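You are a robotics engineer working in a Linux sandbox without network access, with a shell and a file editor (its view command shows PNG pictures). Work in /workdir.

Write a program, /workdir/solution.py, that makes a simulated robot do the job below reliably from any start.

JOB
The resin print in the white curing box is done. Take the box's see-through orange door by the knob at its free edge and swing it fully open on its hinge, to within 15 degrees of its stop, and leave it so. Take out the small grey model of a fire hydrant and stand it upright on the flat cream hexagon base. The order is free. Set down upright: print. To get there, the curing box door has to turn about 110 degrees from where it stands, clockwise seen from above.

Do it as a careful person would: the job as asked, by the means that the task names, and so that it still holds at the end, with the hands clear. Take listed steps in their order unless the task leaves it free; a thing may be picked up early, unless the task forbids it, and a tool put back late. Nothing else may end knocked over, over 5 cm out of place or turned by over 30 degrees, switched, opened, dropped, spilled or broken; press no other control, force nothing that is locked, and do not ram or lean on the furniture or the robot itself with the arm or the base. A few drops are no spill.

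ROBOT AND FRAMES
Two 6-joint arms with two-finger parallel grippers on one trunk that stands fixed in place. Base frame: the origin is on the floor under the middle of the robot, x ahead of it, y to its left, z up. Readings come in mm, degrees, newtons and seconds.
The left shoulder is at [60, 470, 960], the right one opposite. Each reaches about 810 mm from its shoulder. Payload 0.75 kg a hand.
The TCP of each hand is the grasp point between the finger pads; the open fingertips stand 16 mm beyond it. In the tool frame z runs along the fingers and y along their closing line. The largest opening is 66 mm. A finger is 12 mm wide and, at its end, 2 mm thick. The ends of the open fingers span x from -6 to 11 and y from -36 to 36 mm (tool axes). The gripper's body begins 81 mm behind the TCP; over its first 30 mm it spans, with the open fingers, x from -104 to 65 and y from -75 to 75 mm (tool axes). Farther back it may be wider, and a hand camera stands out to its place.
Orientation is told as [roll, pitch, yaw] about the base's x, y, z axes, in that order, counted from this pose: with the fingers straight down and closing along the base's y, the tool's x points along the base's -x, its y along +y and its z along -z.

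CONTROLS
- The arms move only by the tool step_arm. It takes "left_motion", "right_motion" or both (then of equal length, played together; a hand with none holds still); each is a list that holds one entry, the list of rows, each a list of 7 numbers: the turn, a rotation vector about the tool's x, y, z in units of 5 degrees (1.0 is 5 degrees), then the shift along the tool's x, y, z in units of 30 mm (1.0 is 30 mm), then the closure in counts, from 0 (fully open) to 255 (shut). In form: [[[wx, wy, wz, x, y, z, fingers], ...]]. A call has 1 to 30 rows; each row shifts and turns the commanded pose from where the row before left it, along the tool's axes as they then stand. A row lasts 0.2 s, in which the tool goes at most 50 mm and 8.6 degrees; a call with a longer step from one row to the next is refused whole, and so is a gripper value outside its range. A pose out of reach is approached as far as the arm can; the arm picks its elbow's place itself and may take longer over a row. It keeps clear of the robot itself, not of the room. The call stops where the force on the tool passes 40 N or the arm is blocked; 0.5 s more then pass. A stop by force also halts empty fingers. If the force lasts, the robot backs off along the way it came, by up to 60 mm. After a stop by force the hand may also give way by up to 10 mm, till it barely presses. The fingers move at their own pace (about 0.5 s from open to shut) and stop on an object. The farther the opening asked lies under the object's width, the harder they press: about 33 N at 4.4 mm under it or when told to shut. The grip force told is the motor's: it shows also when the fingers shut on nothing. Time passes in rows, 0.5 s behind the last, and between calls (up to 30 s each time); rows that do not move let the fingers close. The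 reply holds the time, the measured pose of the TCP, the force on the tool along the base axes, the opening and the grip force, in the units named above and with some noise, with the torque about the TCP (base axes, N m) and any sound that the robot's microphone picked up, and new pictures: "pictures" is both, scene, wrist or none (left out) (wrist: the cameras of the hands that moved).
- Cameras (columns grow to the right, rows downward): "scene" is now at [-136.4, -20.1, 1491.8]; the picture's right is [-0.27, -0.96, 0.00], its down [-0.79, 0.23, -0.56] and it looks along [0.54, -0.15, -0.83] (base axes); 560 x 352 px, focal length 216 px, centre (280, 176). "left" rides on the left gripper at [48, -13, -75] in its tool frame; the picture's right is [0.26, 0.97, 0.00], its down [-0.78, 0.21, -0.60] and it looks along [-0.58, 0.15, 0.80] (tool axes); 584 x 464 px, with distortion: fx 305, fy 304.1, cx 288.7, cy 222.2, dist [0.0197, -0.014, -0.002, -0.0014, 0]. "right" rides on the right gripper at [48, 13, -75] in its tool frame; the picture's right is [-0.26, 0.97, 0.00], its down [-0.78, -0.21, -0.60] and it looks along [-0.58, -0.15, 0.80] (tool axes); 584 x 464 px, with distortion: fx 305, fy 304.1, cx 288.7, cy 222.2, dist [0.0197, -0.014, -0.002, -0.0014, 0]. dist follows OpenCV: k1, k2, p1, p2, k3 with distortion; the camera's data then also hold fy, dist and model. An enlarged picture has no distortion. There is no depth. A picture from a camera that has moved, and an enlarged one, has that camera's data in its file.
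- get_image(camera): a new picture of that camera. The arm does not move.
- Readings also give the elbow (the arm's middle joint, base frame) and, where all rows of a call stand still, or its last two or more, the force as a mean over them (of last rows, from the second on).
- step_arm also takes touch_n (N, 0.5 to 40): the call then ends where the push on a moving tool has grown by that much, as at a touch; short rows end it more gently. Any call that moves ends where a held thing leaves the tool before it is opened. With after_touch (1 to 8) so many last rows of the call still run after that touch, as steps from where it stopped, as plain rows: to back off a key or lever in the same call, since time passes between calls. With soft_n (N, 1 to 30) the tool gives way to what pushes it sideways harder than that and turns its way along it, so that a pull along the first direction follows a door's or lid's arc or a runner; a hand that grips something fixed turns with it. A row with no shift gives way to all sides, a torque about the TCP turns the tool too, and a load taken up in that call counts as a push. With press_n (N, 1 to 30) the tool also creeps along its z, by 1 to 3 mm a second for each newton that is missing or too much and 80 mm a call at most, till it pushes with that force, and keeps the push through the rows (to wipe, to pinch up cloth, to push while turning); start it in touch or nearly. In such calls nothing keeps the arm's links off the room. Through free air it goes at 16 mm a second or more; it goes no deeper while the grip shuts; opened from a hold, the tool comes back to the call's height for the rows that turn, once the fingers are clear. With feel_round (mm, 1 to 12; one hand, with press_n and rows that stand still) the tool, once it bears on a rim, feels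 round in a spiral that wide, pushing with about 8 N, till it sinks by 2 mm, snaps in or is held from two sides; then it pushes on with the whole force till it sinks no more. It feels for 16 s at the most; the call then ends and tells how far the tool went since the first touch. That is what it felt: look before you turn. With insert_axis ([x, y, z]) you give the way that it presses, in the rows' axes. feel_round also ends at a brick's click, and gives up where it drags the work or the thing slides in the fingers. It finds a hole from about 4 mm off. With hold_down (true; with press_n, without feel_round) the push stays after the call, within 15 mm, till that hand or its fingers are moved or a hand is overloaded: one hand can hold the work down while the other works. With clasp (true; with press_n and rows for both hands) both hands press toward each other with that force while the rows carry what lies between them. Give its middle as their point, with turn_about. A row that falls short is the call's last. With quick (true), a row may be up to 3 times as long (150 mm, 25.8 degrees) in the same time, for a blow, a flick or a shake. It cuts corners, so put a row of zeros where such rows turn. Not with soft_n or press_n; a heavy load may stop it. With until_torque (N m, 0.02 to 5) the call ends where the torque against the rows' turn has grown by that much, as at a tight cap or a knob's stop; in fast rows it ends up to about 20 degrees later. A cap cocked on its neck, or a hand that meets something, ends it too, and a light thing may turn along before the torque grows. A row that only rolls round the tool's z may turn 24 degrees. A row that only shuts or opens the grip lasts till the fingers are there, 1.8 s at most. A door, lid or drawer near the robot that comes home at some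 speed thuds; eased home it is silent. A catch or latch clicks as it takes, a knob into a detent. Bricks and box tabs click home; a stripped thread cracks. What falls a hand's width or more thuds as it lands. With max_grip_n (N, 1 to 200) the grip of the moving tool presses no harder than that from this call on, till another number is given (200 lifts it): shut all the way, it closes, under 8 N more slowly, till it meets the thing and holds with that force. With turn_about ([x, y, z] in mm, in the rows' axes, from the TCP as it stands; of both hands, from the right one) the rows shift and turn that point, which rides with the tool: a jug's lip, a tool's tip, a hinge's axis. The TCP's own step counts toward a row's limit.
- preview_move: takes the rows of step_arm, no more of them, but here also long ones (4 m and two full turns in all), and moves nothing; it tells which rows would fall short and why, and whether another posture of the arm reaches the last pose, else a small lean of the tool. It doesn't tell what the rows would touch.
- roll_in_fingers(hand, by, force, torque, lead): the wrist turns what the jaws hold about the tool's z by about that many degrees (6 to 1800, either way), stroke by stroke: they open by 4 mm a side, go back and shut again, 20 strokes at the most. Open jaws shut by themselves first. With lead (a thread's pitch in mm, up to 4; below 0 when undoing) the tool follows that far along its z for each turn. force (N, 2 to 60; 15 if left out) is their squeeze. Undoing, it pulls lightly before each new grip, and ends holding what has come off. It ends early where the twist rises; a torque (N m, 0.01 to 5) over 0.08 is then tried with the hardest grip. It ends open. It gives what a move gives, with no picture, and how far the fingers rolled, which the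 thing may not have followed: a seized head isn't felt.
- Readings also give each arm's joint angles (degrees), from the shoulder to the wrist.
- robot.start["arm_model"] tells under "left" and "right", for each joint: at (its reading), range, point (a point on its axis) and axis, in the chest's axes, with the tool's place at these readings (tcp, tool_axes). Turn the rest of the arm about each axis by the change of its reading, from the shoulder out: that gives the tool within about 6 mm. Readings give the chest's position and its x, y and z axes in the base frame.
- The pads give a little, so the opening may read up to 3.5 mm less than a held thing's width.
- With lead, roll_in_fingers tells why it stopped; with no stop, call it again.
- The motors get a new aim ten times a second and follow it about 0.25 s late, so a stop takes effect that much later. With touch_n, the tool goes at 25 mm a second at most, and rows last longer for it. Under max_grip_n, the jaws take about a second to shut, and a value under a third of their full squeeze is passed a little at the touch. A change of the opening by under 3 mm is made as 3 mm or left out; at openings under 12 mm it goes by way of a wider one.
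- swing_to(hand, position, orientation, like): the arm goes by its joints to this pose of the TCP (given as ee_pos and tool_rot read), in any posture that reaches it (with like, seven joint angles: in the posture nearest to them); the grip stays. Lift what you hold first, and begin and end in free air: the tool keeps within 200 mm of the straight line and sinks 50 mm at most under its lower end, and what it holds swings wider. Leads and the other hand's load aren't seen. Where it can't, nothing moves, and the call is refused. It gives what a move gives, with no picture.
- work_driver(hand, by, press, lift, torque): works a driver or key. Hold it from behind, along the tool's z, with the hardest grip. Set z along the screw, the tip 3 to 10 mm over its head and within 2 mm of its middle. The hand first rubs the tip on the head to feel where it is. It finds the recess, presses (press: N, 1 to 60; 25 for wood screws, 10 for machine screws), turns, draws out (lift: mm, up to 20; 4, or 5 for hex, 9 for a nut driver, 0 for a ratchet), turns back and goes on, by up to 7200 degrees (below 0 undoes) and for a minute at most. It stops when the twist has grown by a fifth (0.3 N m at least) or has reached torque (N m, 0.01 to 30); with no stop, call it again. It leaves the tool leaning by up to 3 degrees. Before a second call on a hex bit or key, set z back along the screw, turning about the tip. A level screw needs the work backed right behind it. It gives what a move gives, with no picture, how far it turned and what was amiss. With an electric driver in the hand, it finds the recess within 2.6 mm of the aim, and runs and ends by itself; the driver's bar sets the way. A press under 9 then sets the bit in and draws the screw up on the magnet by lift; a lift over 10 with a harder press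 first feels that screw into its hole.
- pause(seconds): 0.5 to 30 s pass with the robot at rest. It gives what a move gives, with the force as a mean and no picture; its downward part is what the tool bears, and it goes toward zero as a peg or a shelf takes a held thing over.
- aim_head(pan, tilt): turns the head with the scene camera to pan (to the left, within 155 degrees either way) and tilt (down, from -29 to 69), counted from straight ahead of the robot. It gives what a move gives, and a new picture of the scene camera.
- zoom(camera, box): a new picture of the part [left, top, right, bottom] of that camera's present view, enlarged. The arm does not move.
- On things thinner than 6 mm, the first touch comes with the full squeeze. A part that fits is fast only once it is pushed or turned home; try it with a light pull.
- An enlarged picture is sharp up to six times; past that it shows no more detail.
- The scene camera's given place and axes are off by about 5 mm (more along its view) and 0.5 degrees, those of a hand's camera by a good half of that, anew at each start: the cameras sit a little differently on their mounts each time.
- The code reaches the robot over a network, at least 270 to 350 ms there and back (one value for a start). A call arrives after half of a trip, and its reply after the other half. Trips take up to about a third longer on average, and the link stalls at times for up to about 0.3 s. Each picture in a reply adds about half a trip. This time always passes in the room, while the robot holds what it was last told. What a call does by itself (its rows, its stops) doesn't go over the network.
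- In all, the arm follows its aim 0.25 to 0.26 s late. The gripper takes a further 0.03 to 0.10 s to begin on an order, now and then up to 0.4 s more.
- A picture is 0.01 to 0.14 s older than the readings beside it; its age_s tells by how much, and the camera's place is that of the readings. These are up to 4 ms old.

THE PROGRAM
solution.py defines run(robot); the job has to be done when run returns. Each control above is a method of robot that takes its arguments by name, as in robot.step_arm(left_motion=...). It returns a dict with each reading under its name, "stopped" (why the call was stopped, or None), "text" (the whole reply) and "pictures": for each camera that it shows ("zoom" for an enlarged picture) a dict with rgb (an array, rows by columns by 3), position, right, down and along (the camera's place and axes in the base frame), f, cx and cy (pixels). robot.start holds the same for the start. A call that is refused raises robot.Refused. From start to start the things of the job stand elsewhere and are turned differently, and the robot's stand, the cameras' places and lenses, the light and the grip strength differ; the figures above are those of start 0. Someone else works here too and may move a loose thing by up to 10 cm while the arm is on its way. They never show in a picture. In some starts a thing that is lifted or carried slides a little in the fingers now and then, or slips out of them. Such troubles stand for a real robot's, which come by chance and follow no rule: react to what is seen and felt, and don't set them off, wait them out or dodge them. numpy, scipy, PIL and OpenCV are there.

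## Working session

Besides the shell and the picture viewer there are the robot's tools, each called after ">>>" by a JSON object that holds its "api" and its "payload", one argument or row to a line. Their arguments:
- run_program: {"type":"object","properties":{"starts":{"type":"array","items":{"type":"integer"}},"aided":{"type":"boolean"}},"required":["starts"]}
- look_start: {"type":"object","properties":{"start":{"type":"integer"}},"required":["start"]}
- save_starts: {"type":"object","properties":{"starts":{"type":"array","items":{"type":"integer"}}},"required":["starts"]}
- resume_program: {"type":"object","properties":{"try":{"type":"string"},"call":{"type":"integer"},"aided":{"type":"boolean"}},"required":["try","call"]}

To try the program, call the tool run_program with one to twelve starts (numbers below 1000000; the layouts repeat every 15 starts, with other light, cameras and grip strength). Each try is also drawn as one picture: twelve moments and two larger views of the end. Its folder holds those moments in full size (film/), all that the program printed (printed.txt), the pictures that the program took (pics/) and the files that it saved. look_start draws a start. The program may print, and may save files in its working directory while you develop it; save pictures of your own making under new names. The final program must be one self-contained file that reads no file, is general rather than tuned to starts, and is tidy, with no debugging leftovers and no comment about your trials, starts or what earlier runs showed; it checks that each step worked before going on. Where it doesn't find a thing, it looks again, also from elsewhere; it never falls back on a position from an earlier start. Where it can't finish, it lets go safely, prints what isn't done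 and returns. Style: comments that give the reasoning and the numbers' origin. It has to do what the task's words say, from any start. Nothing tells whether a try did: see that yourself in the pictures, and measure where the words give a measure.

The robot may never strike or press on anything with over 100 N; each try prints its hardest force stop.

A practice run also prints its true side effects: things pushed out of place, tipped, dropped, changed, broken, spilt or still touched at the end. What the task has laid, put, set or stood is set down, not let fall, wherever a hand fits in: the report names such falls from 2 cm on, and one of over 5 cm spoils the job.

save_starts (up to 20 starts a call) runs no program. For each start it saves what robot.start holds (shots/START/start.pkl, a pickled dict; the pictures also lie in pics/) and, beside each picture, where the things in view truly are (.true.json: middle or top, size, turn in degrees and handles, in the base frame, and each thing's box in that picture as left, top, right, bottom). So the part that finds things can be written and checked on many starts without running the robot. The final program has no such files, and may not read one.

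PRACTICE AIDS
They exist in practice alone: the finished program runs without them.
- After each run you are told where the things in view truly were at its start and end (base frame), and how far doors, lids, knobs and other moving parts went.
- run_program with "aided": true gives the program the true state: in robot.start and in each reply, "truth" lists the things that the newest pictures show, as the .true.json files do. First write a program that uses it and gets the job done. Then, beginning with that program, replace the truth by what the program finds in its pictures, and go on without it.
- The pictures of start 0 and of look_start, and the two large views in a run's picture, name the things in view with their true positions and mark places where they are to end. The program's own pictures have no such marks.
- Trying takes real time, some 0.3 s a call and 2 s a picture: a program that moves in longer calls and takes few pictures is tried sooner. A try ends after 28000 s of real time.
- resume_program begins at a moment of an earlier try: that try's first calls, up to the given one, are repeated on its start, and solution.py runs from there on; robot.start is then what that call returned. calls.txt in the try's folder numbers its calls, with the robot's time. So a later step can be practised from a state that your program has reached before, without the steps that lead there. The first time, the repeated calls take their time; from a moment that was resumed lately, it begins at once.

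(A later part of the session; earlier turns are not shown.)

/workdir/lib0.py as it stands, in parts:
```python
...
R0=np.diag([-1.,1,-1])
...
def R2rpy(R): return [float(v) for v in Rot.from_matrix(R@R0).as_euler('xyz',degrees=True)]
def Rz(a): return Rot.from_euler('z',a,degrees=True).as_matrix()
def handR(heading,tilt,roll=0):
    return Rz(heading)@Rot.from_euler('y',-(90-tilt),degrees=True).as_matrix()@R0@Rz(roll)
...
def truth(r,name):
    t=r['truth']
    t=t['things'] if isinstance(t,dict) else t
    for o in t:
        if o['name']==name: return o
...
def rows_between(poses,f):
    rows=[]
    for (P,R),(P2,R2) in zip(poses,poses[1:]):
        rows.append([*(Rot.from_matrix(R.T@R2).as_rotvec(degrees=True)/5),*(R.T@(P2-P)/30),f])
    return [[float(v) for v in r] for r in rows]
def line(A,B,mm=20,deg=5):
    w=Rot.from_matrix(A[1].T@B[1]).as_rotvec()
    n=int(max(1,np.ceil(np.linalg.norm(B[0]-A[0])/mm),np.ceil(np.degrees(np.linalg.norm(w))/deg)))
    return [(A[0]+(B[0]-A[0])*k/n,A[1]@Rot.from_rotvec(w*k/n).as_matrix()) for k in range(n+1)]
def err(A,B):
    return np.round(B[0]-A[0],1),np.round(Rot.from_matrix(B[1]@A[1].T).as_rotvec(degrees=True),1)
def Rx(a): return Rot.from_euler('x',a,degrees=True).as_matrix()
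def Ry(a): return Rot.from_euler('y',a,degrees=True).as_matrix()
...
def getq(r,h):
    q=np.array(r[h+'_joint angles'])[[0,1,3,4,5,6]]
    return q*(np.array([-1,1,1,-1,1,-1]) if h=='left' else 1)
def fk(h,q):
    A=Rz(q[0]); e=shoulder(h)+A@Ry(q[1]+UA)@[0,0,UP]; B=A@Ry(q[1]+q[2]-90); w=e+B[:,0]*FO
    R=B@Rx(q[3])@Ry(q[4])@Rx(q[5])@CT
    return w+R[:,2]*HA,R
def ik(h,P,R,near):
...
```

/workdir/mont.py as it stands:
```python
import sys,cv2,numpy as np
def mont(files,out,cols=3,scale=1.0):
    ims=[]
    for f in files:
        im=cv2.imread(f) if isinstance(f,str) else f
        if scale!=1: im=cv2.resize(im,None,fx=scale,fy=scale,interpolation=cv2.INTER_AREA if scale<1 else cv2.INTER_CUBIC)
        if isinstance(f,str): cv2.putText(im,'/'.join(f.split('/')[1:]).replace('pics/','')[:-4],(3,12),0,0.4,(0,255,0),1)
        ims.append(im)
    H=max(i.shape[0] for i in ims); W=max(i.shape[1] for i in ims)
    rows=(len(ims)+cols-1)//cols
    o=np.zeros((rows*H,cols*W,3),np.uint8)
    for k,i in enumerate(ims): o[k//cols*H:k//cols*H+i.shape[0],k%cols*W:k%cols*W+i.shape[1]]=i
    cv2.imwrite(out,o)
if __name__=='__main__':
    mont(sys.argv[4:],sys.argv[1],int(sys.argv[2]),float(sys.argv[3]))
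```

```bash
cd /workdir; ls runs/004_start0; cat > vis0.py <<'EOF'
import numpy as np, cv2
from scipy.spatial.transform import Rotation as Rot
from scipy.ndimage import map_coordinates
def project(p,X):
    d=np.asarray(X,float)-p['position']
    z=np.maximum(d@p['along'],1.0); x=d@p['right']/z; y=d@p['down']/z
    if 'dist' in p:
        k1,k2,p1,p2,k3=p['dist']; r2=np.minimum(x*x+y*y,2.0); s=1+r2*(k1+r2*(k2+r2*k3))
        x,y=x*s+2*p1*x*y+p2*(r2+2*x*x),y*s+p1*(r2+2*y*y)+2*p2*x*y
    return np.stack([p['cx']+p['f']*x,p['cy']+p.get('fy',p['f'])*y],-1)
def ray(p,u):
    u=np.asarray(u,float)
    d=p['along']+((u[...,0:1]-p['cx'])/p['f'])*p['right']+((u[...,1:2]-p['cy'])/p.get('fy',p['f']))*p['down']
    return d
def lathe(profile,n=40):
    a=np.arange(n)*2*np.pi/n
    return np.concatenate([np.stack([r*np.cos(a),r*np.sin(a),np.full(n,float(z))],1) for r,z in profile])
def outline(p,parts,step=4):
    uv=[project(p,X).astype(np.float32) for X in parts]
    idx=[cv2.convexHull(u,returnPoints=False)[:,0] for u in uv]
    XS,NS=[],[]
    for k,(X,u,i) in enumerate(zip(parts,uv,idx)):
        j=np.roll(i,-1); e=(u[j]-u[i]).astype(float); L=np.linalg.norm(e,axis=1); c=np.concatenate([[0],np.cumsum(L)])
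        s=np.arange(step/2,c[-1],step); m=np.searchsorted(c,s,'right')-1; f=((s-c[m])/L[m])[:,None]
        Y=X[i[m]]*(1-f)+X[j[m]]*f; N=np.stack([e[m,1],-e[m,0]],1)/L[m,None]
        v=project(p,Y); keep=np.ones(len(v),bool)
        for o in range(len(parts)):
            if o!=k: keep&=np.array([cv2.pointPolygonTest(uv[o][idx[o]],(float(a),float(b)),False)<0 for a,b in v],bool)
        XS.append(Y[keep]); NS.append(N[keep])
    return np.concatenate(XS),np.concatenate(NS)
def draw(p,X,col=(0,255,0),im=None,s=1):
    if im is None: im=cv2.resize(p['rgb'][:,:,::-1].copy(),None,fx=s,fy=s,interpolation=cv2.INTER_CUBIC)
    for u in project(p,X): cv2.circle(im,(int(round(u[0]*s*4-2)),int(round(u[1]*s*4-2))),3,col,-1,cv2.LINE_AA,2)
    return im
EOF
python3 - <<'EOF'
import cv2
im=cv2.imread('/workdir/runs/004_start0/pics/039_zoom.png')[80:280,150:370]
im2=cv2.imread('/workdir/runs/004_start0/pics/034_zoom.png')[110:310,220:440]
import numpy as np
cv2.imwrite('/workdir/tmp/m.png',cv2.resize(np.hstack([im,im2]),None,fx=3,fy=3,interpolation=cv2.INTER_CUBIC))
EOF
```

```text
calls.txt
film
film.png
log.pkl
pics
printed.txt
solution.py
```

View /workdir/tmp/m.png

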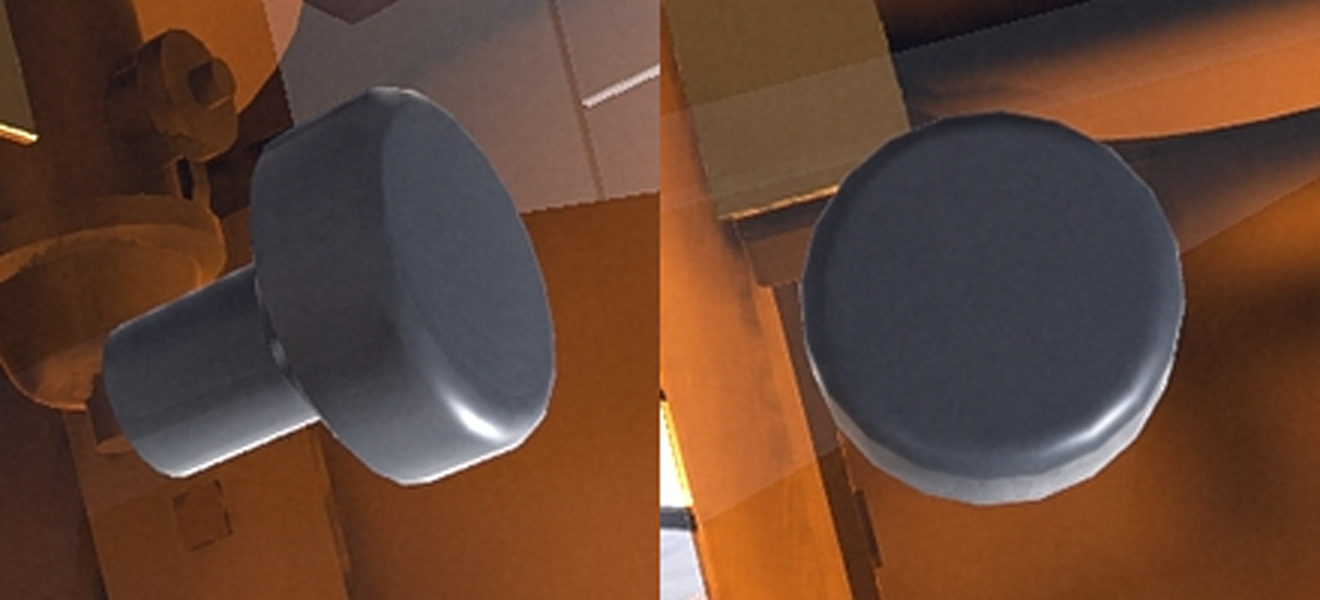

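```bash
cd /workdir; cat >> vis0.py <<'EOF'
class Edges:
    def __init__(s,p,blur=1.0,eps=0.012):
        s.p=p
        im=np.sqrt(cv2.GaussianBlur(p['rgb'].astype(np.float32)/255,(0,0),blur)+0.01)
        gx=cv2.Sobel(im,cv2.CV_32F,1,0)/8; gy=cv2.Sobel(im,cv2.CV_32F,0,1)/8
        s.xx,s.xy,s.yy=(gx*gx).sum(2),(gx*gy).sum(2),(gy*gy).sum(2)
        t=s.xx+s.yy+eps**2
        s.field=np.dstack([(s.xx-s.yy)/t,2*s.xy/t])
    def scores(s,U,N,reach,soft):
        F=cv2.GaussianBlur(s.field,(0,0),soft) if soft else s.field
        h,w=F.shape[:2]; m=2*reach
        F=cv2.copyMakeBorder(F,m,m,m,m,cv2.BORDER_CONSTANT,value=0)
        S=np.zeros((2*reach+1,2*reach+1),np.float32)
        for (x,y),(a,b) in zip(np.floor(U).astype(int),N):
            if -reach<=x<w+reach and -reach<=y<h+reach:
                W=F[y+reach:y+3*reach+1,x+reach:x+3*reach+1]
                S+=W[...,0]*(a*a-b*b)+W[...,1]*(2*a*b)
        return S/len(U)
    def snap(s,U,N,reach):
        t=np.arange(-reach,reach+.01,0.5)
        Q=U[:,None]+N[:,None]*t[None,:,None]-0.5
        g=lambda F:map_coordinates(F,[Q[...,1],Q[...,0]],order=1,cval=0)
        xx,xy,yy=g(s.xx),g(s.xy),g(s.yy); a,b=N[:,0:1],N[:,1:2]
        nn=xx*a*a+2*xy*a*b+yy*b*b
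        E=np.sqrt(np.maximum(nn-3*(xx+yy-nn),0))
        pk=(E[:,1:-1]>=E[:,:-2])&(E[:,1:-1]>E[:,2:])&(E[:,1:-1]>0.006)
        V=np.where(pk,np.sqrt(np.minimum(E[:,1:-1],0.05))*np.exp(-0.5*(t[1:-1]/(0.6*reach))**2),0)
        k=V.argmax(1)+1; r=np.arange(len(U))
        l,c,h=E[r,k-1],E[r,k],E[r,k+1]
        return t[k]+0.25*np.clip((l-h)/np.minimum(l-2*c+h,-1e-9),-1,1),V.max(1)>0
def refine(E,model,place,x0,sig,reaches=(6,4,3,2,2)):
    """model(x)->(local points, normals); place(x,Y)->world"""
    x=np.array(x0,float); x0=x.copy(); sig=np.array(sig,float)
    for reach in reaches:
        Y,N=model(x); U=project(E.p,place(x,Y)); d,ok=E.snap(U,N,reach)
        J=np.stack([((project(E.p,place(x+np.eye(len(x))[i]*sig[i]*.01,Y))-U)*N).sum(1)*100 for i in range(len(x))],1)
        z=np.zeros(len(x)); z0=(x0-x)/sig
        for it in range(5):
            w=ok/(1+((d-J@z)/(reach/4))**2)
            z=np.linalg.solve(J.T@(J*w[:,None])+np.eye(len(x)),J.T@(w*d)+z0)
        x=x+z*sig
    return x,np.mean(ok&(np.abs(d-J@z)<1.0))
EOF
cat > an3.py <<'EOF'
from lib0 import *
from vis0 import *
from mont import mont
log=pickle.load(open('runs/004_start0/log.pkl','rb'))
K=np.array([511.,-95,905]); A=Rz(45)@Ry(-90)
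ims=[]
for r in log:
    if 'zoom' not in r['pictures']: continue
    p=r['pictures']['zoom']; E=Edges(p,1.5)
    parts=[lathe([(9.5,-5),(11,-3.5),(11,3.5),(9.5,5)]),lathe([(4.5,-19),(4.5,-3)])]
    def place(x,Y): return x[:3]+Y@(Rot.from_rotvec([0,x[4],x[3]],degrees=True).as_matrix()@A).T
    def model(x):
        X,N=outline(p,[place(x,Y) for Y in parts]); return (X-x[:3])@(Rot.from_rotvec([0,x[4],x[3]],degrees=True).as_matrix()@A),N
    x=np.array([*K,0,0]); Y,N=model(x); U=project(p,place(x,Y))
    S=E.scores(U,N,120,2); k=np.unravel_index(S.argmax(),S.shape)
    z=(K-p['position'])@p['along']; x[:3]+=((k[1]-120)*p['right']+(k[0]-120)*p['down'])*z/p['f']
    x,q=refine(E,model,place,x,[10,10,10,3,3],(10,6,4,3,2))
    C=np.array([p['right'],p['down'],p['along']])
    print(round(float(S.max()),2),round(q,2),np.round(x[:3]-K,1),np.round(C@(x[:3]-K),1),np.round(x[3:],1),round(z))
    ims.append(draw(p,place(x,model(x)[0]))[80:380,140:440])
mont(ims,'tmp/m.png',4)
EOF
python3 an3.py
```

```text
0.66 0.82 [-2.4  5.4 -3.1] [ 4.8 -3.7  2.8] [ 2.4 -3.9] 169
0.63 0.82 [-2.3  7.  -3.1] [ 5.9 -3.6  3.9] [0.3 1.3] 142
0.64 0.93 [-2.9  7.9 -2.7] [ 7.  -3.4  4.1] [ 0.1 -1.5] 118
0.53 0.82 [-3.3  3.4 -9.7] [ 1.6 -9.5  4.8] [-1.1 -0.7] 130
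0.45 0.64 [ -2.5   5.6 -12. ] [ -1.6 -11.4   7.1] [-3.5 -2.5] 137
0.49 0.83 [-1.1 17.2  8.6] [16.2  6.6  8.2] [ 5.4 -4.9] 223
0.58 0.82 [4.4 1.9 1.1] [-2.2  2.5  3.6] [ 2.2 -5.1] 208
0.37 0.58 [ 3.  13.8 10.6] [13.  11.1  4.6] [ 5.3 -5.2] 226
```

View /workdir/tmp/m.png

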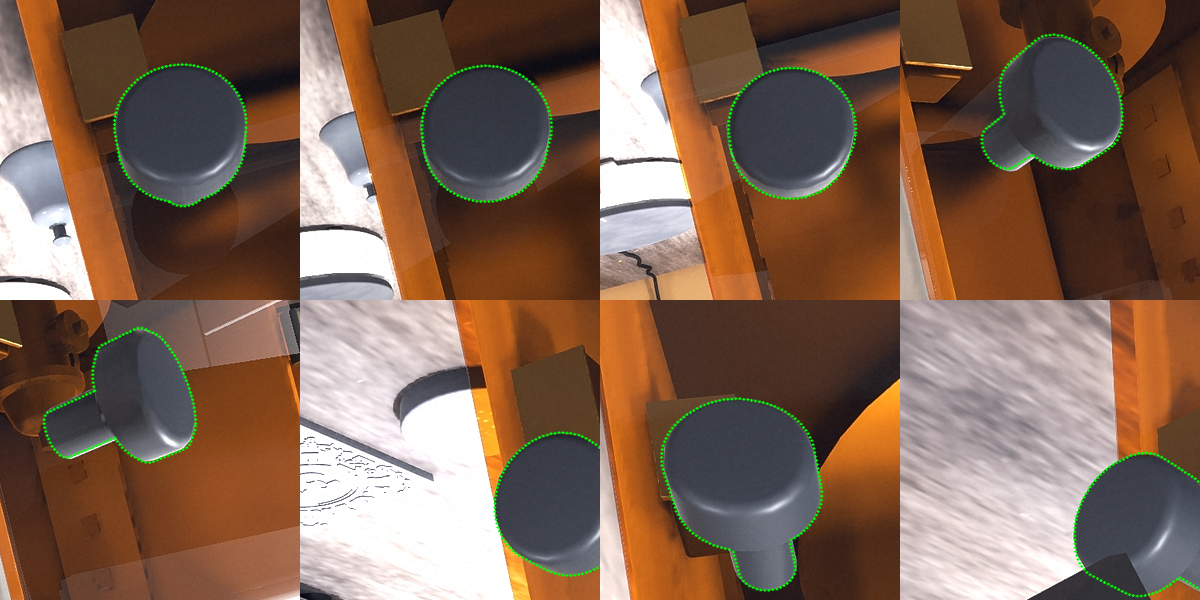

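```bash
cd /workdir; cat > mot0.py <<'EOF'
LOG=[]
class Arm:
    def __init__(s,robot,side,W):
        s.robot,s.side,s.W=robot,side,W
        s.aim=pose(W['r'],side); s.fingers=0
        s.lo=np.array([-.2,.1,-.1,-.3,-.3,-.3]); s.hi=np.array([.2,1.8,.95,.3,.4,.3])
    @property
    def pose(s): return pose(s.W['r'],s.side)
    @property
    def q(s): return getq(s.W['r'],s.side)
    def lag(s):
        qa=ik(s.side,*s.aim,s.q); qm=ik(s.side,*s.pose,s.q)
        return np.clip(qm-qa,[-1,-1,-1.5,-.6,-.6,-.6],[1,3.5,2.5,.6,.6,.6])
    def swing(s,P,R,like=None):
        kw={}
        if like is not None:
            q=like*(np.array([-1,1,1,-1,1,-1]) if s.side=='left' else 1); kw['like']=[float(v) for v in np.insert(q,2,0)]
        s.W['r']=s.robot.swing_to(hand=s.side,position=[float(v) for v in P],orientation=R2rpy(R),**kw); s.aim=(np.array(P,float),R)
    def follow(s,poses,free=True,settle=1,**kw):
        q=ik(s.side,*s.pose,s.q); e=s.lag(); aims=[s.aim]; qs=[q]
        for P,R in poses:
            q2=ik(s.side,P,R,q); d=q2-q
            e=np.where(d>0,np.maximum(e-8*d,np.minimum(s.lo,e)),np.minimum(e-8*d,np.maximum(s.hi,e)))
            e=np.where(d>0.3,s.lo,np.where(d<-0.3,s.hi,e))
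            aims.append(fk(s.side,q2-e)); q=q2; qs.append(q)
        rows=rows_between(aims,s.fingers)+[[0,0,0,0,0,0,s.fingers]]*settle
        for i in range(0,len(rows),30):
            r=s.W['r']=s.robot.step_arm(**{s.side+'_motion':[rows[i:i+30]]},**kw)
            if r['stopped']: break
        s.aim=aims[-1]
        if r['stopped']: s.aim=s.pose; print('STOP',r['text'][:300])
        elif free:
            d=qs[-1]-qs[max(0,len(qs)-4)]; e=s.lag()
            s.lo=np.where(d>.5,e,s.lo); s.hi=np.where(d<-.5,e,s.hi)
        print(s.side,'t',r['time_s'],'err',*err(poses[-1],s.pose),'F',r[s.side+'_wrist_force'],'q',np.round(s.q),'lag',np.round(s.lag(),2),r[s.side+'_opening'])
        return r
    def move(s,P,R,mm=20,**kw): return s.follow(line(s.pose,(P,R),mm)[1:],**kw)
    def grip(s,f,**kw):
        s.fingers=f
        r=s.W['r']=s.robot.step_arm(**{s.side+'_motion':[[[0,0,0,0,0,0,f]]*2]},**kw)
        print('grip',f,r[s.side+'_opening'],r[s.side+'_grasp_force'],r[s.side+'_wrist_force'],r[s.side+'_ee_pos'])
def look(robot,cam,X,half,tag=''):
    r=robot.get_image(camera=cam); p=r['pictures'][cam]; u=project(p,X); h=p['f']*half/((X-p['position'])@p['along']); H,Wd=p['rgb'].shape[:2]
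    LOG.append((tag+'_full',r))
    h=min(h,H/2-1); w=h*Wd/H; u=np.clip(u,[w,h],[Wd-w,H-h])
    r=robot.zoom(camera=cam,box=[int(u[0]-w),int(u[1]-h),int(u[0]+w),int(u[1]+h)]); LOG.append((tag,r))
    return r['pictures']['zoom']
def find_knob(p,K,D):
    A=D@Ry(-90); E=Edges(p,1.5)
    parts=[lathe([(9.5,-5),(11,-3.5),(11,3.5),(9.5,5)]),lathe([(5,-18),(5,-3)])]
    RR=lambda x:Rot.from_rotvec(D@[0,x[4],x[3]],degrees=True).as_matrix()@A
    def place(x,Y): return x[:3]+Y@RR(x).T
    def model(x):
        X,N=outline(p,[place(x,Y) for Y in parts]); return (X-x[:3])@RR(x),N
    x=np.array([*K,0,0]); Y,N=model(x); U=project(p,place(x,Y))
    S=E.scores(U,N,140,2); k=np.unravel_index(S.argmax(),S.shape)
    z=(K-p['position'])@p['along']; x[:3]+=((k[1]-140)*p['right']+(k[0]-140)*p['down'])*z/p['f']
    x,q=refine(E,model,place,x,[10,10,10,3,3],(10,6,4,3,2))
    print('knob',round(float(S.max()),2),round(q,2),np.round(x[:3]-K,1),np.round(x[3:],1))
    return x[:3]
EOF
cat lib0.py vis0.py mot0.py > solution.py; cat >> solution.py <<'EOF'
def run(robot):
  try:
    s=robot.start; W={'r':s}
    box=truth(s,'curing box'); c=np.array(box['centre']); yaw=box['yaw']; B=Rz(yaw); c[2]=0
    L,Rr=Arm(robot,'left',W),Arm(robot,'right',W)
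    L.swing([300,450,1100],R0); Rr.swing([300,-450,1100],R0)
    robot.aim_head(pan=0,tilt=45)
    look(robot,'scene',c+[0,0,880],220,'box')
    hinge=c+B@[-104,99,0]
    def grasp(a,t,ph):
        D=B@Rz(-a); return hinge+D@[-22,-177,905],D@Rx(ph)@handR(0,t)
    A,t,ph=(Rr,50,40) if yaw>20 else (L,45,-50)
    K,R=grasp(0,t,ph)
    A.swing(K-R[:,2]*120,R)
    K0=K
    for back in (50,20):
        A.move(K-R[:,2]*back,R)
        K=find_knob(look(robot,A.side,K,45,'knob'),K,B)
    A.move(K,R,mm=10)
    K=find_knob(look(robot,A.side,K,45,'knob'),K,B); print('knob in tool',(K-A.pose[0])@A.pose[1])
    A.grip(255)
    off=A.pose[0]-K0
    for a0,a1 in [(0,15),(15,50),(50,80),(80,105)]:
        ps=[grasp(a,t,ph) for a in np.linspace(a0,a1,(a1-a0)//3+1)[1:]]
        r=A.follow([(P+off,R) for P,R in ps],free=False,pictures='both'); LOG.append(('swing',r)); print(truth(r,'curing box door'), truth(r,'curing box'))
    A.grip(0); P,R=A.pose
    A.move(P-R[:,2]*60,R)
    A.move(P-R[:,2]*60+[0,0,180],R)
    A.swing([300,450 if A is L else -450,1100],R0)
    look(robot,'scene',c+B@[-100,0,880],250,'open')
    look(robot,'scene',c+[0,0,850],80,'print'); print(LOG[-1][1]['truth'])
  finally:
    pickle.dump(LOG,open('log.pkl','wb'))
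EOF
```

```text
(no output)
```

>>> {"api": "run_program", "payload": {
  "starts": [1,2],
  "aided": true
}}

```text
start 1: the program crashed; ended at 29 s after 22 calls; force stops 0; side effects: none; picture: runs/005_start1/film.png
truly, at the start (base frame, mm): curing box door middle [509.0, -63.0, 906.0], turned to 0.0 degrees (shut 0.0, open 110.0); bare hexagon base middle [725.0, -289.0, 767.0], turned -119.0 degrees; curing box middle [580.0, 14.0, 877.0], turned 45.0 degrees
truly, at the end (base frame, mm): curing box door middle [441.0, -92.0, 906.0], turned to 42.0 degrees (shut 0.0, open 110.0); bare hexagon base middle [725.0, -289.0, 767.0], turned -119.0 degrees; start key middle [551.0, -99.0, 793.0], slid to -0.0 (shut 0.0, open 2.0); curing plate middle [580.0, 14.0, 821.0], turned to 0.0 degrees (shut 0.0, open 360.0); curing box middle [579.0, 14.0, 877.0], turned 45.0 degrees; rough round base middle [781.0, -60.0, 764.0], turned 45.0 degrees; bell print middle [778.0, 49.0, 782.0], turned 65.0 degrees; unpainted plaque middle [838.0, -110.0, 762.0], turned -39.0 degrees
truly, parts that move: curing box door turns from 0 (shut) to 110 (open) degrees: 0 at the start, 0 to 42 on the way, 42 at the end; start key slides from 0 (shut) to 2 (open) mm: -0 at the start, -0 to -0 on the way, -0 at the end; shaker switch turns from -9 (shut) to 9 (open) degrees: -9 at the start, -9 to -9 on the way, -9 at the end; shaker cup slides from 0 (shut) to 4 (open) mm: -0 at the start, -0 to -0 on the way, -0 at the end; turntable switch turns from -9 (shut) to 9 (open) degrees: -9 at the start, -9 to -9 on the way, -9 at the end; curing plate turns from 0 (shut) to 360 (open) degrees: 0 at the start, 0 to 0 on the way, 0 at the end
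1.5] q [  38.   10.  128.  176.   10. -124.] lag [-1.   3.5 -1.5  0.6  0.6 -0.6] 18.6
{'name': 'curing box door', 'centre': [442.0, -92.0, 906.0], 'handles': [[426.0, -167.0, 905.0]], 'moves': 'turns', 'axis': [0.0, 0.0, -1.0], 'pivot': [436.0, 11.0, 900.0], 'now': 41.2, 'shut_open': [0.0, 110.0]} {'name': 'curing box', 'centre': [579.0, 14.0, 877.0], 'size': [201.0, 200.0, 235.0], 'yaw': 45.0, 'tilt': 0, 'foot_top_z': [760.0, 995.0]}
right t 25.1 err [101.5 -53.1 -10.4] [-0.5  1.5 36.4] F [15.2, 7.3, -9.7] q [  38.    9.  128.  176.   10. -124.] lag [-1.  -1.   2.5  0.6  0.6 -0.6] 18.4
{'name': 'curing box door', 'centre': [442.0, -92.0, 906.0], 'handles': [[425.0, -167.0, 905.0]], 'moves': 'turns', 'axis': [0.0, 0.0, -1.0], 'pivot': [436.0, 11.0, 900.0], 'now': 41.5, 'shut_open': [0.0, 110.0]} {'name': 'curing box', 'centre': [579.0, 14.0, 877.0], 'size': [201.0, 200.0, 235.0], 'yaw': 45.0, 'tilt': 0, 'foot_top_z': [760.0, 995.0]}
right t 26.5 err [ 144.7 -115.8  -10.3] [ 0.2  2.  61.3] F [10.6, 6.3, -13.3] q [  38.    9.  128.  174.   10. -122.] lag [-1.  -1.   2.5  0.6  0.6 -0.6] 18.4
{'name': 'curing box door', 'centre': [441.0, -92.0, 906.0], 'handles': [[423.0, -167.0, 905.0]], 'moves': 'turns', 'axis': [0.0, 0.0, -1.0], 'pivot': [436.0, 11.0, 900.0], 'now': 42.0, 'shut_open': [0.0, 110.0]} {'name': 'curing box', 'centre': [579.0, 14.0, 877.0], 'size': [201.0, 200.0, 235.0], 'yaw': 45.0, 'tilt': 0, 'foot_top_z': [760.0, 995.0]}
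grip 0 66.0 0.1 [9.6, 4.9, -6.5] [424.8, -175.0, 909.9]
Traceback (most recent call last):
  File "solution.py", line 214, in run
    A.move(P-R[:,2]*60,R)
    ~~~~~~^^^^^^^^^^^^^^^
  File "solution.py", line 164, in move
    def move(s,P,R,mm=20,**kw): return s.follow(line(s.pose,(P,R),mm)[1:],**kw)
                                       ~~~~~~~~^^^^^^^^^^^^^^^^^^^^^^^^^^^^^^^^
  File "solution.py", line 155, in follow
    r=s.W['r']=s.robot.step_arm(**{s.side+'_motion':[rows[i:i+30]]},**kw)
               ~~~~~~~~~~~~~~~~^^^^^^^^^^^^^^^^^^^^^^^^^^^^^^^^^^^^^^^^^^
Refused: row 1 steps farther than a row can; nothing moved

start 2: the program ran to its end; ended at 43 s after 28 calls; force stops 0; side effects: none; picture: runs/005_start2/film.png
truly, at the start (base frame, mm): curing box door middle [465.0, -4.0, 906.0], turned to 0.0 degrees (shut 0.0, open 110.0); bare hexagon base middle [512.0, -172.0, 767.0], turned -169.0 degrees; start key middle [470.0, -60.0, 793.0], slid to -0.0 (shut 0.0, open 2.0); curing box middle [570.0, 0.0, 877.0], turned 0.0 degrees; rough round base middle [660.0, -195.0, 764.0], turned 0.0 degrees
truly, at the end (base frame, mm): curing box door middle [368.0, 131.0, 906.0], turned to 107.9 degrees (shut 0.0, open 110.0); hydrant print middle [520.0, 2.0, 851.0], turned 0.0 degrees; bare hexagon base middle [512.0, -172.0, 767.0], turned -169.0 degrees
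truly, parts that move: curing box door turns from 0 (shut) to 110 (open) degrees: 0 at the start, 0 to 107.9 on the way, 107.9 at the end; start key slides from 0 (shut) to 2 (open) mm: -0 at the start, -0 to -0 on the way, -0 at the end; shaker switch turns from -9 (shut) to 9 (open) degrees: -9 at the start, -9 to -9 on the way, -9 at the end; shaker cup slides from 0 (shut) to 4 (open) mm: -0 at the start, -0 to -0 on the way, -0 at the end; turntable switch turns from -9 (shut) to 9 (open) degrees: -9 at the start, -9 to -9 on the way, -9 at the end; curing plate turns from 0 (shut) to 360 (open) degrees: -0 at the start, -0 to -0 on the way, -0 at the end
': [570.0, 0.0, 877.0], 'size': [201.0, 200.0, 235.0], 'yaw': 0.0, 'tilt': 0, 'foot_top_z': [760.0, 995.0]}
left t 24.7 err [-14.6  -6.9   2.6] [-0.7  0.6 -1.8] F [0.9, -16.2, -2.5] q [ -50.   22.  114.   71.  -37. -107.] lag [-1.    1.58  0.13 -0.55 -0.41  0.07] 18.7
{'name': 'curing box door', 'centre': [385.0, 36.0, 906.0], 'handles': [[313.0, 7.0, 905.0]], 'moves': 'turns', 'axis': [0.0, 0.0, -1.0], 'pivot': [466.0, 99.0, 900.0], 'now': 51.8, 'shut_open': [0.0, 110.0]} {'name': 'curing box', 'centre': [570.0, 0.0, 877.0], 'size': [201.0, 200.0, 235.0], 'yaw': 0.0, 'tilt': 0, 'foot_top_z': [760.0, 995.0]}
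left t 28.1 err [-14.2  -4.4   2.8] [ 0.3  0.7 -2.5] F [-23.1, 5.1, 5.1] q [ -36.   22.  113.  106.  -67. -109.] lag [-1.   -0.11  0.83  0.6  -0.59 -0.6 ] 18.7
{'name': 'curing box door', 'centre': [364.0, 85.0, 906.0], 'handles': [[288.0, 95.0, 905.0]], 'moves': 'turns', 'axis': [0.0, 0.0, -1.0], 'pivot': [466.0, 99.0, 900.0], 'now': 81.6, 'shut_open': [0.0, 110.0]} {'name': 'curing box', 'centre': [570.0, 0.0, 877.0], 'size': [201.0, 200.0, 235.0], 'yaw': 0.0, 'tilt': 0, 'foot_top_z': [760.0, 995.0]}
left t 31.0 err [-11.   -0.4   3.9] [ 0.2  0.6 -2.7] F [-28.7, 10.1, 7.7] q [ -27.   29.  101.  128.  -92. -102.] lag [-1.   -0.21  1.1   0.6  -0.6  -0.09] 18.7
{'name': 'curing box door', 'centre': [368.0, 131.0, 906.0], 'handles': [[304.0, 174.0, 905.0]], 'moves': 'turns', 'axis': [0.0, 0.0, -1.0], 'pivot': [466.0, 99.0, 900.0], 'now': 107.7, 'shut_open': [0.0, 110.0]} {'name': 'curing box', 'centre': [570.0, 0.0, 877.0], 'size': [201.0, 200.0, 235.0], 'yaw': 0.0, 'tilt': 0, 'foot_top_z': [760.0, 995.0]}
grip 0 65.9 0.2 [-3.3, 3.3, -0.3] [291.8, 173.3, 910.3]
left t 34.8 err [ 0.6  0.5 -0.8] [ 0.3 -0.1 -0. ] F [-15.0, 4.5, 2.1] q [ -21.   30.   92.  132. -100. -105.] lag [-0.02  0.36  0.72 -0.03  0.44  0.1 ] 65.9
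left t 36.2 err [   0.7    0.8 -141.6] [0.8 0.3 0.1] F [0.2, -0.7, -8.7] q [ -21.   27.   90.  131. -104. -110.] lag [0.1 3.5 2.5 0.6 0.6 0.6] 65.9
[{'name': 'curing box door', 'centre': [368.0, 131.0, 906.0], 'handles': [[304.0, 174.0, 905.0]], 'moves': 'turns', 'axis': [0.0, 0.0, -1.0], 'pivot': [466.0, 99.0, 900.0], 'now': 107.9, 'shut_open': [0.0, 110.0]}, {'name': 'hydrant print', 'centre': [520.0, 2.0, 851.0], 'size': [44.0, 40.0, 57.0], 'yaw': 0.0, 'tilt': 0, 'foot_top_z': [823.0, 880.0]}, {'name': 'bare hexagon base', 'centre': [512.0, -172.0, 767.0], 'size': [84.0, 73.0, 14.0], 'yaw': -169.0, 'tilt': 0, 'foot_top_z': [760.0, 774.0]}]
```

```bash
cd /workdir; grep -v "^{'name" runs/005_start1/printed.txt | cut -c1-220 | head -16; echo; grep -v "^.*{'name" runs/005_start2/printed.txt | cut -c1-220; P=runs/005_start2/pics; ls $P | grep png | tr '\n' ' '; python3 mont.py tmp/m.png 3 0.9 $(ls $P/*_left.png | sed -n '4,5p;8p') $(ls $P/*scene.png | sed -n 7p) $(ls $P/*zoom.png | tail -2)
```

```text
right t 10.4 err [ 0.4  0.2 -0.6] [-0.1 -0.2 -0.1] F [-17.2, -6.1, 2.1] q [ 17.  32.  84.  63.  56. -47.] lag [-0.14  0.11  1.03 -0.3   0.1   0.33] 66.0
knob 0.69 0.82 [11.7 -8.2  8.2] [ 0.2 -0. ]
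right t 13.0 err [ 0.2 -0.9 -1.1] [-0.6  0.  -0.1] F [-19.7, -7.3, 1.1] q [ 18.  36.  78.  61.  56. -44.] lag [-0.11  0.11  0.92 -0.42 -0.12  0.2 ] 66.0
knob 0.7 0.76 [-1.2  0.5 -0.3] [ 1.2 -0.4]
right t 15.7 err [ 0.8 -1.6 -1.6] [-0.1  0.1 -0. ] F [-19.1, -7.0, 2.3] q [ 20.  39.  76.  62.  54. -45.] lag [-0.29  0.29  0.85 -0.41  0.21  0.27] 66.0
knob 0.69 0.65 [ 0.2  0.4 -0.8] [-3.9  1.6]
knob in tool [-0.39654974  1.90157341  1.16780001]
grip 255 18.6 33.2 [-16.8, -7.7, 3.3] [555.3, -135.0, 913.5]
right t 20.5 err [ 2.3 -2.7 -2.7] [-0.2  0.2 -0.4] F [18.2, 2.7, -3.3] q [ 22.  26. 100.  76.  36. -51.] lag [-0.62  2.15 -0.24 -0.55  0.14  0.43] 18.6
right t 23.7 err [ 20.2 -11.1 -10.2] [-1.   1.2  6.4] F [14.7, 4.4, -11.5] q [  38.   10.  128.  176.   10. -124.] lag [-1.   3.5 -1.5  0.6  0.6 -0.6] 18.6
right t 25.1 err [101.5 -53.1 -10.4] [-0.5  1.5 36.4] F [15.2, 7.3, -9.7] q [  38.    9.  128.  176.   10. -124.] lag [-1.  -1.   2.5  0.6  0.6 -0.6] 18.4
right t 26.5 err [ 144.7 -115.8  -10.3] [ 0.2  2.  61.3] F [10.6, 6.3, -13.3] q [  38.    9.  128.  174.   10. -122.] lag [-1.  -1.   2.5  0.6  0.6 -0.6] 18.4
grip 0 66.0 0.1 [9.6, 4.9, -6.5] [424.8, -175.0, 909.9]
Traceback (most recent call last):

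left t 11.8 err [-0.9 -0.7 -1.3] [-0.   0.4 -0.1] F [-6.7, 13.5, 3.3] q [-63.  32.  91. -82. -23.  10.] lag [-0.25  0.2   0.87 -0.18 -0.09 -0.11] 65.9
knob 0.81 0.82 [2.1 8.8 1.7] [ 1.2 -0.5]
left t 14.2 err [ 1.   0.8 -0.6] [0.2 0.1 0.2] F [-8.9, 13.2, 3.5] q [-61.  36.  86. -83. -21.  12.] lag [-0.19  0.28  0.74 -0.6  -0.22  0.6 ] 65.9
knob 0.82 0.88 [-0.8 -0.8 -0.6] [ 0.7 -1.6]
left t 16.6 err [ 0.6  1.  -1.2] [-0.5  0.7  0.4] F [-9.5, 15.0, 4.8] q [-60.  40.  81. -85. -20.  13.] lag [-0.04  0.27  0.86  0.13  0.01 -0.09] 65.9
knob 0.8 0.98 [-1.  -0.  -0.4] [-0.2 -0.5]
knob in tool [ 1.35208997 -1.33034987 -0.97149596]
grip 255 18.7 33.2 [-5.9, 8.5, 4.0] [446.1, -70.6, 906.3]
left t 21.2 err [-4.6 -5.6  4.3] [-0.9  0.  -0.3] F [6.9, -16.5, -3.3] q [-60.  33.  94. -31. -12. -33.] lag [-0.72  1.74 -0.51 -0.59 -0.26 -0.03] 18.7
left t 24.7 err [-14.6  -6.9   2.6] [-0.7  0.6 -1.8] F [0.9, -16.2, -2.5] q [ -50.   22.  114.   71.  -37. -107.] lag [-1.    1.58  0.13 -0.55 -0.41  0.07] 18.7
left t 28.1 err [-14.2  -4.4   2.8] [ 0.3  0.7 -2.5] F [-23.1, 5.1, 5.1] q [ -36.   22.  113.  106.  -67. -109.] lag [-1.   -0.11  0.83  0.6  -0.59 -0.6 ] 18.7
left t 31.0 err [-11.   -0.4   3.9] [ 0.2  0.6 -2.7] F [-28.7, 10.1, 7.7] q [ -27.   29.  101.  128.  -92. -102.] lag [-1.   -0.21  1.1   0.6  -0.6  -0.09] 18.7
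grip 0 65.9 0.2 [-3.3, 3.3, -0.3] [291.8, 173.3, 910.3]
left t 34.8 err [ 0.6  0.5 -0.8] [ 0.3 -0.1 -0. ] F [-15.0, 4.5, 2.1] q [ -21.   30.   92.  132. -100. -105.] lag [-0.02  0.36  0.72 -0.03  0.44  0.1 ] 65.9
left t 36.2 err [   0.7    0.8 -141.6] [0.8 0.3 0.1] F [0.2, -0.7, -8.7] q [ -21.   27.   90.  131. -104. -110.] lag [0.1 3.5 2.5 0.6 0.6 0.6] 65.9
000_left.png 000_right.png 000_scene.png 003_scene.png 004_scene.png 005_zoom.png 009_left.png 010_zoom.png 012_left.png 013_zoom.png 015_left.png 017_zoom.png 019_left.png 019_scene.png 020_left.png 020_scene.png 021_left.png 021_scene.png 022_left.png 022_scene.png 028_scene.png 029_zoom.png 030_scene.png 031_zoom.png 
```

View /workdir/tmp/m.png

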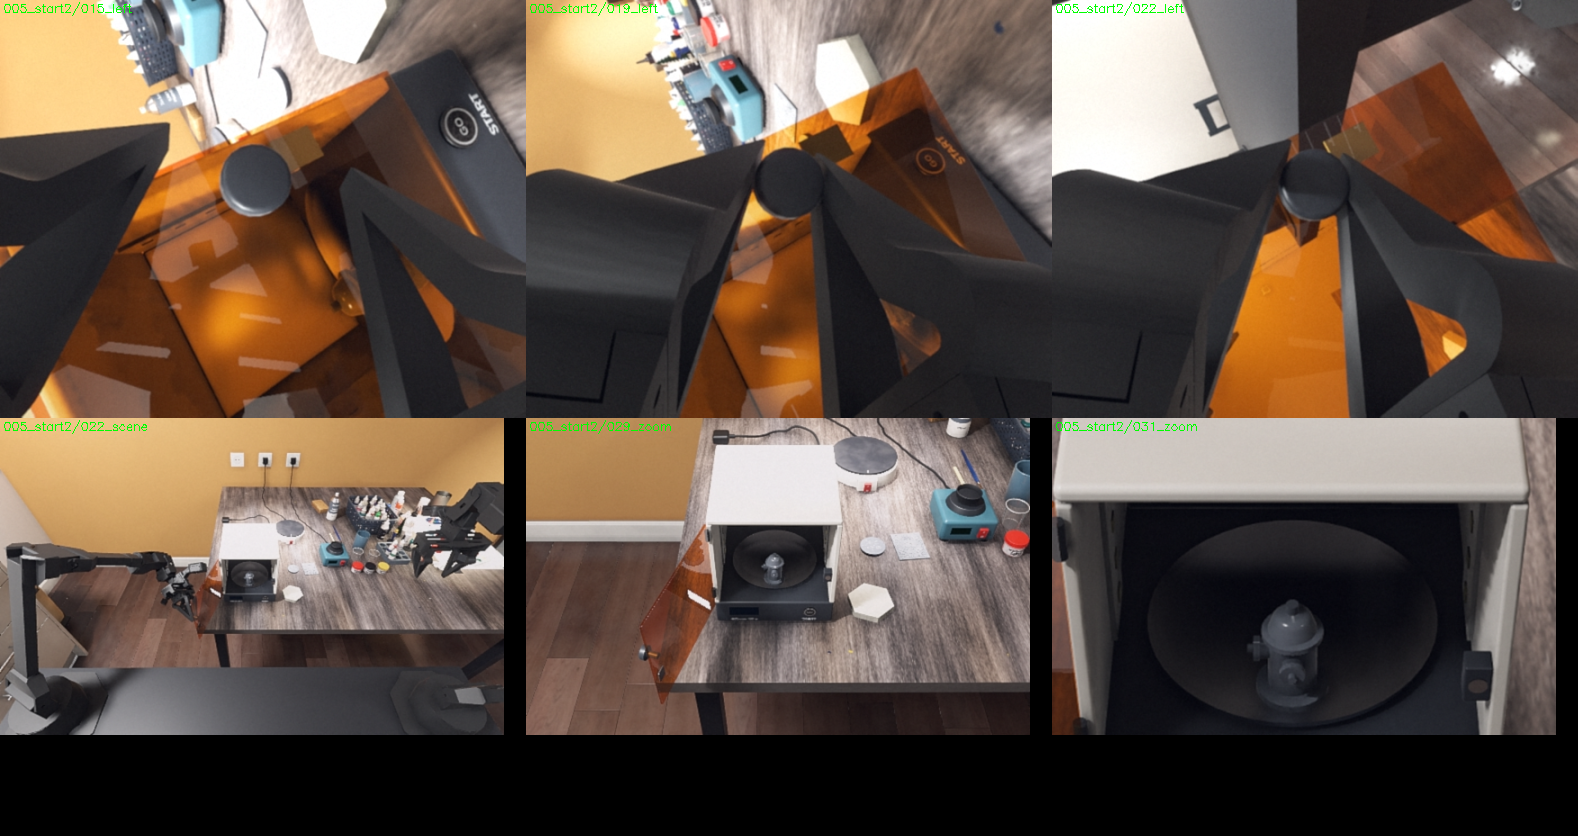

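```bash
cd /workdir; cat lib0.py vis0.py mot0.py > solution.py; cat >> solution.py <<'EOF'
def run(robot):
  try:
    s=robot.start; W={'r':robot.pause(seconds=0.5)}
    L,A=Arm(robot,'left',W),Arm(robot,'right',W)
    r=robot.aim_head(pan=-25,tilt=40); p=r['pictures']['scene']
    P=p['position']+p['along']*620
    z=-p['right']
    for name,x in (('side',-p['down']),('top',-p['along']),('bot',p['along'])):
        R=np.stack([x,np.cross(z,x),z],1); R=Rot.from_matrix(R).as_matrix()
        try: A.swing(P+z*90,R)
        except robot.Refused as e: print(e); continue
        print(name,A.pose,A.q)
        look(robot,'scene',P,130,name)
    A.swing([300,-350,1100],R0)
    robot.aim_head(pan=0,tilt=45)
    H=np.array([521.,2,855])
    for hd,t,roll,back in [(5,20,0,150),(5,20,0,70),(25,20,0,110),(5,38,180,150),(5,38,180,70),(5,38,180,40)]:
        R=handR(hd,t,roll)
        if back==150: A.swing(H-R[:,2]*back+[0,0,10],R)
        else: A.move(H-R[:,2]*back+[0,0,5],R)
        look(robot,'right',H,42,'hyd')
    look(robot,'scene',H,120,'hand_in')
    A.move(H-R[:,2]*150,R)
  finally:
    pickle.dump(LOG,open('log.pkl','wb'))
EOF
```

```text
(no output)
```

>>> {"api": "resume_program", "payload": {
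  "try": "runs/005_start2",
  "call": 28,
  "aided": true
}}

```text
start 2: the program ran to its end; ended at 86 s after 34 calls; force stops 0; side effects: cure box was pushed out of place; picture: runs/006_start2/film.png
truly, at the start (base frame, mm): curing box door middle [465.0, -4.0, 906.0], turned to 0.0 degrees (shut 0.0, open 110.0); bare hexagon base middle [512.0, -172.0, 767.0], turned -169.0 degrees; start key middle [470.0, -60.0, 793.0], slid to -0.0 (shut 0.0, open 2.0); curing box middle [570.0, 0.0, 877.0], turned 0.0 degrees; rough round base middle [660.0, -195.0, 764.0], turned 0.0 degrees
truly, at the end (base frame, mm): curing box door middle [519.0, 72.0, 906.0], turned to 0.0 degrees (shut 0.0, open 110.0); bare hexagon base middle [512.0, -172.0, 767.0], turned -169.0 degrees; start key middle [499.0, 20.0, 793.0], slid to -0.0 (shut 0.0, open 2.0); curing box middle [615.0, 31.0, 877.0], turned -26.0 degrees; rough round base middle [660.0, -195.0, 764.0], turned 0.0 degrees; bell print middle [735.0, -115.0, 782.0], turned 20.0 degrees; unpainted plaque middle [665.0, -270.0, 762.0], turned -84.0 degrees
truly, parts that move: curing box door turns from 0 (shut) to 110 (open) degrees: 0 at the start, 0 to 107.9 on the way, 0 at the end; start key slides from 0 (shut) to 2 (open) mm: -0 at the start, -0 to -0 on the way, -0 at the end; shaker cup slides from 0 (shut) to 4 (open) mm: -0 at the start, -0 to -0 on the way, -0 at the end; turntable switch turns from -9 (shut) to 9 (open) degrees: -9 at the start, -9 to -9 on the way, -9 at the end
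side (array([ 341.1, -155.7, 1115.2]), array([[ 0.57526121,  0.7018054 ,  0.42017106],
       [-0.26824871, -0.32340573,  0.90744221],
       [ 0.77273357, -0.63472665,  0.00221562]])) [ 34.  -15.3 135.4 129.9  42.3  81. ]
top (array([ 341.2, -156.1, 1113.5]), array([[-0.69008294,  0.58745423,  0.4227092 ],
       [ 0.32472838, -0.27064828,  0.90625658],
       [ 0.64678978,  0.76265788, -0.0039933 ]])) [ 34.1 -15.3 135.5 129.9  42.   -8.2]
bot (array([ 340.5, -155.6, 1111.2]), array([[ 0.69300736, -0.58537648,  0.42080302],
       [-0.32906409,  0.26250093,  0.9070888 ],
       [-0.64144963, -0.76709037, -0.0107113 ]])) [ 34.2 -15.2 135.6 129.5  41.7 171.6]
right t 68.8 err [-1.1  2.1 -1.5] [-0.   0.2  0. ] F [-8.8, -15.0, 5.1] q [ 65.  45.  81. -90.  54. 121.] lag [ 0.39  0.46  0.41  0.6   0.45 -0.03] 65.9
right t 71.8 err [ 0.2 -1.1 -6.4] [-0.7  0.4  0.1] F [5.6, 13.0, -8.8] q [  60.   30.  108. -122.   40.  143.] lag [ 0.26  2.39 -0.09  0.59  0.19 -0.51] 65.9
right t 79.4 err [ 0.8 -3.1  0.4] [-0.4 -0.1  0. ] F [-9.7, -16.0, 2.7] q [ 61.  41.  73. -60.  50. -90.] lag [ 0.09  0.1   1.07  0.24  0.14 -0.08] 65.9
right t 81.8 err [-6.   6.3 -1.7] [0.4 0.6 0.6] F [-17.4, -19.4, 3.9] q [ 60.  46.  68. -58.  48. -92.] lag [ 0.7   0.29  0.72  0.6  -0.08 -0.43] 65.9
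right t 85.8 err [-2.6 -0.1 -3.9] [ 0.3  0.3 -0.3] F [8.6, 17.5, -4.8] q [ 68.  32.  81. -58.  55. -86.] lag [ 0.02  2.5   0.37 -0.26 -0.41  0.5 ] 65.9
```

```bash
cd /workdir; P=runs/006_start2/pics; cat runs/006_start2/calls.txt | tail -35 | tr '\n' ';'; python3 mont.py tmp/m.png 3 1.0 $(ls $P/*zoom.png | head -6); ls runs/006_start2/film
```

```text
28 42.8 s zoom;29 44.4 s pause;30 46.0 s aim_head;31 49.7 s swing_to;32 50.0 s get_image;33 50.4 s zoom;34 52.8 s swing_to;35 53.1 s get_image;36 53.5 s zoom;37 57.0 s swing_to;38 57.3 s get_image;39 57.7 s zoom;40 61.4 s swing_to;41 63.0 s aim_head;42 65.9 s swing_to;43 66.2 s get_image;44 66.6 s zoom;45 68.8 s step_arm;46 69.1 s get_image;47 69.6 s zoom;48 71.8 s step_arm;49 72.1 s get_image;50 72.5 s zoom;51 76.7 s swing_to;52 77.0 s get_image;53 77.4 s zoom;54 79.4 s step_arm;55 79.7 s get_image;56 80.2 s zoom;57 81.8 s step_arm;58 82.1 s get_image;59 82.5 s zoom;60 83.0 s get_image;61 83.5 s zoom;62 85.8 s step_arm;00_0s.png
01_12s.png
02_17s.png
03_31s.png
04_36s.png
05_46s.png
06_50s.png
07_57s.png
08_63s.png
09_77s.png
10_82s.png
11_86s.png
```

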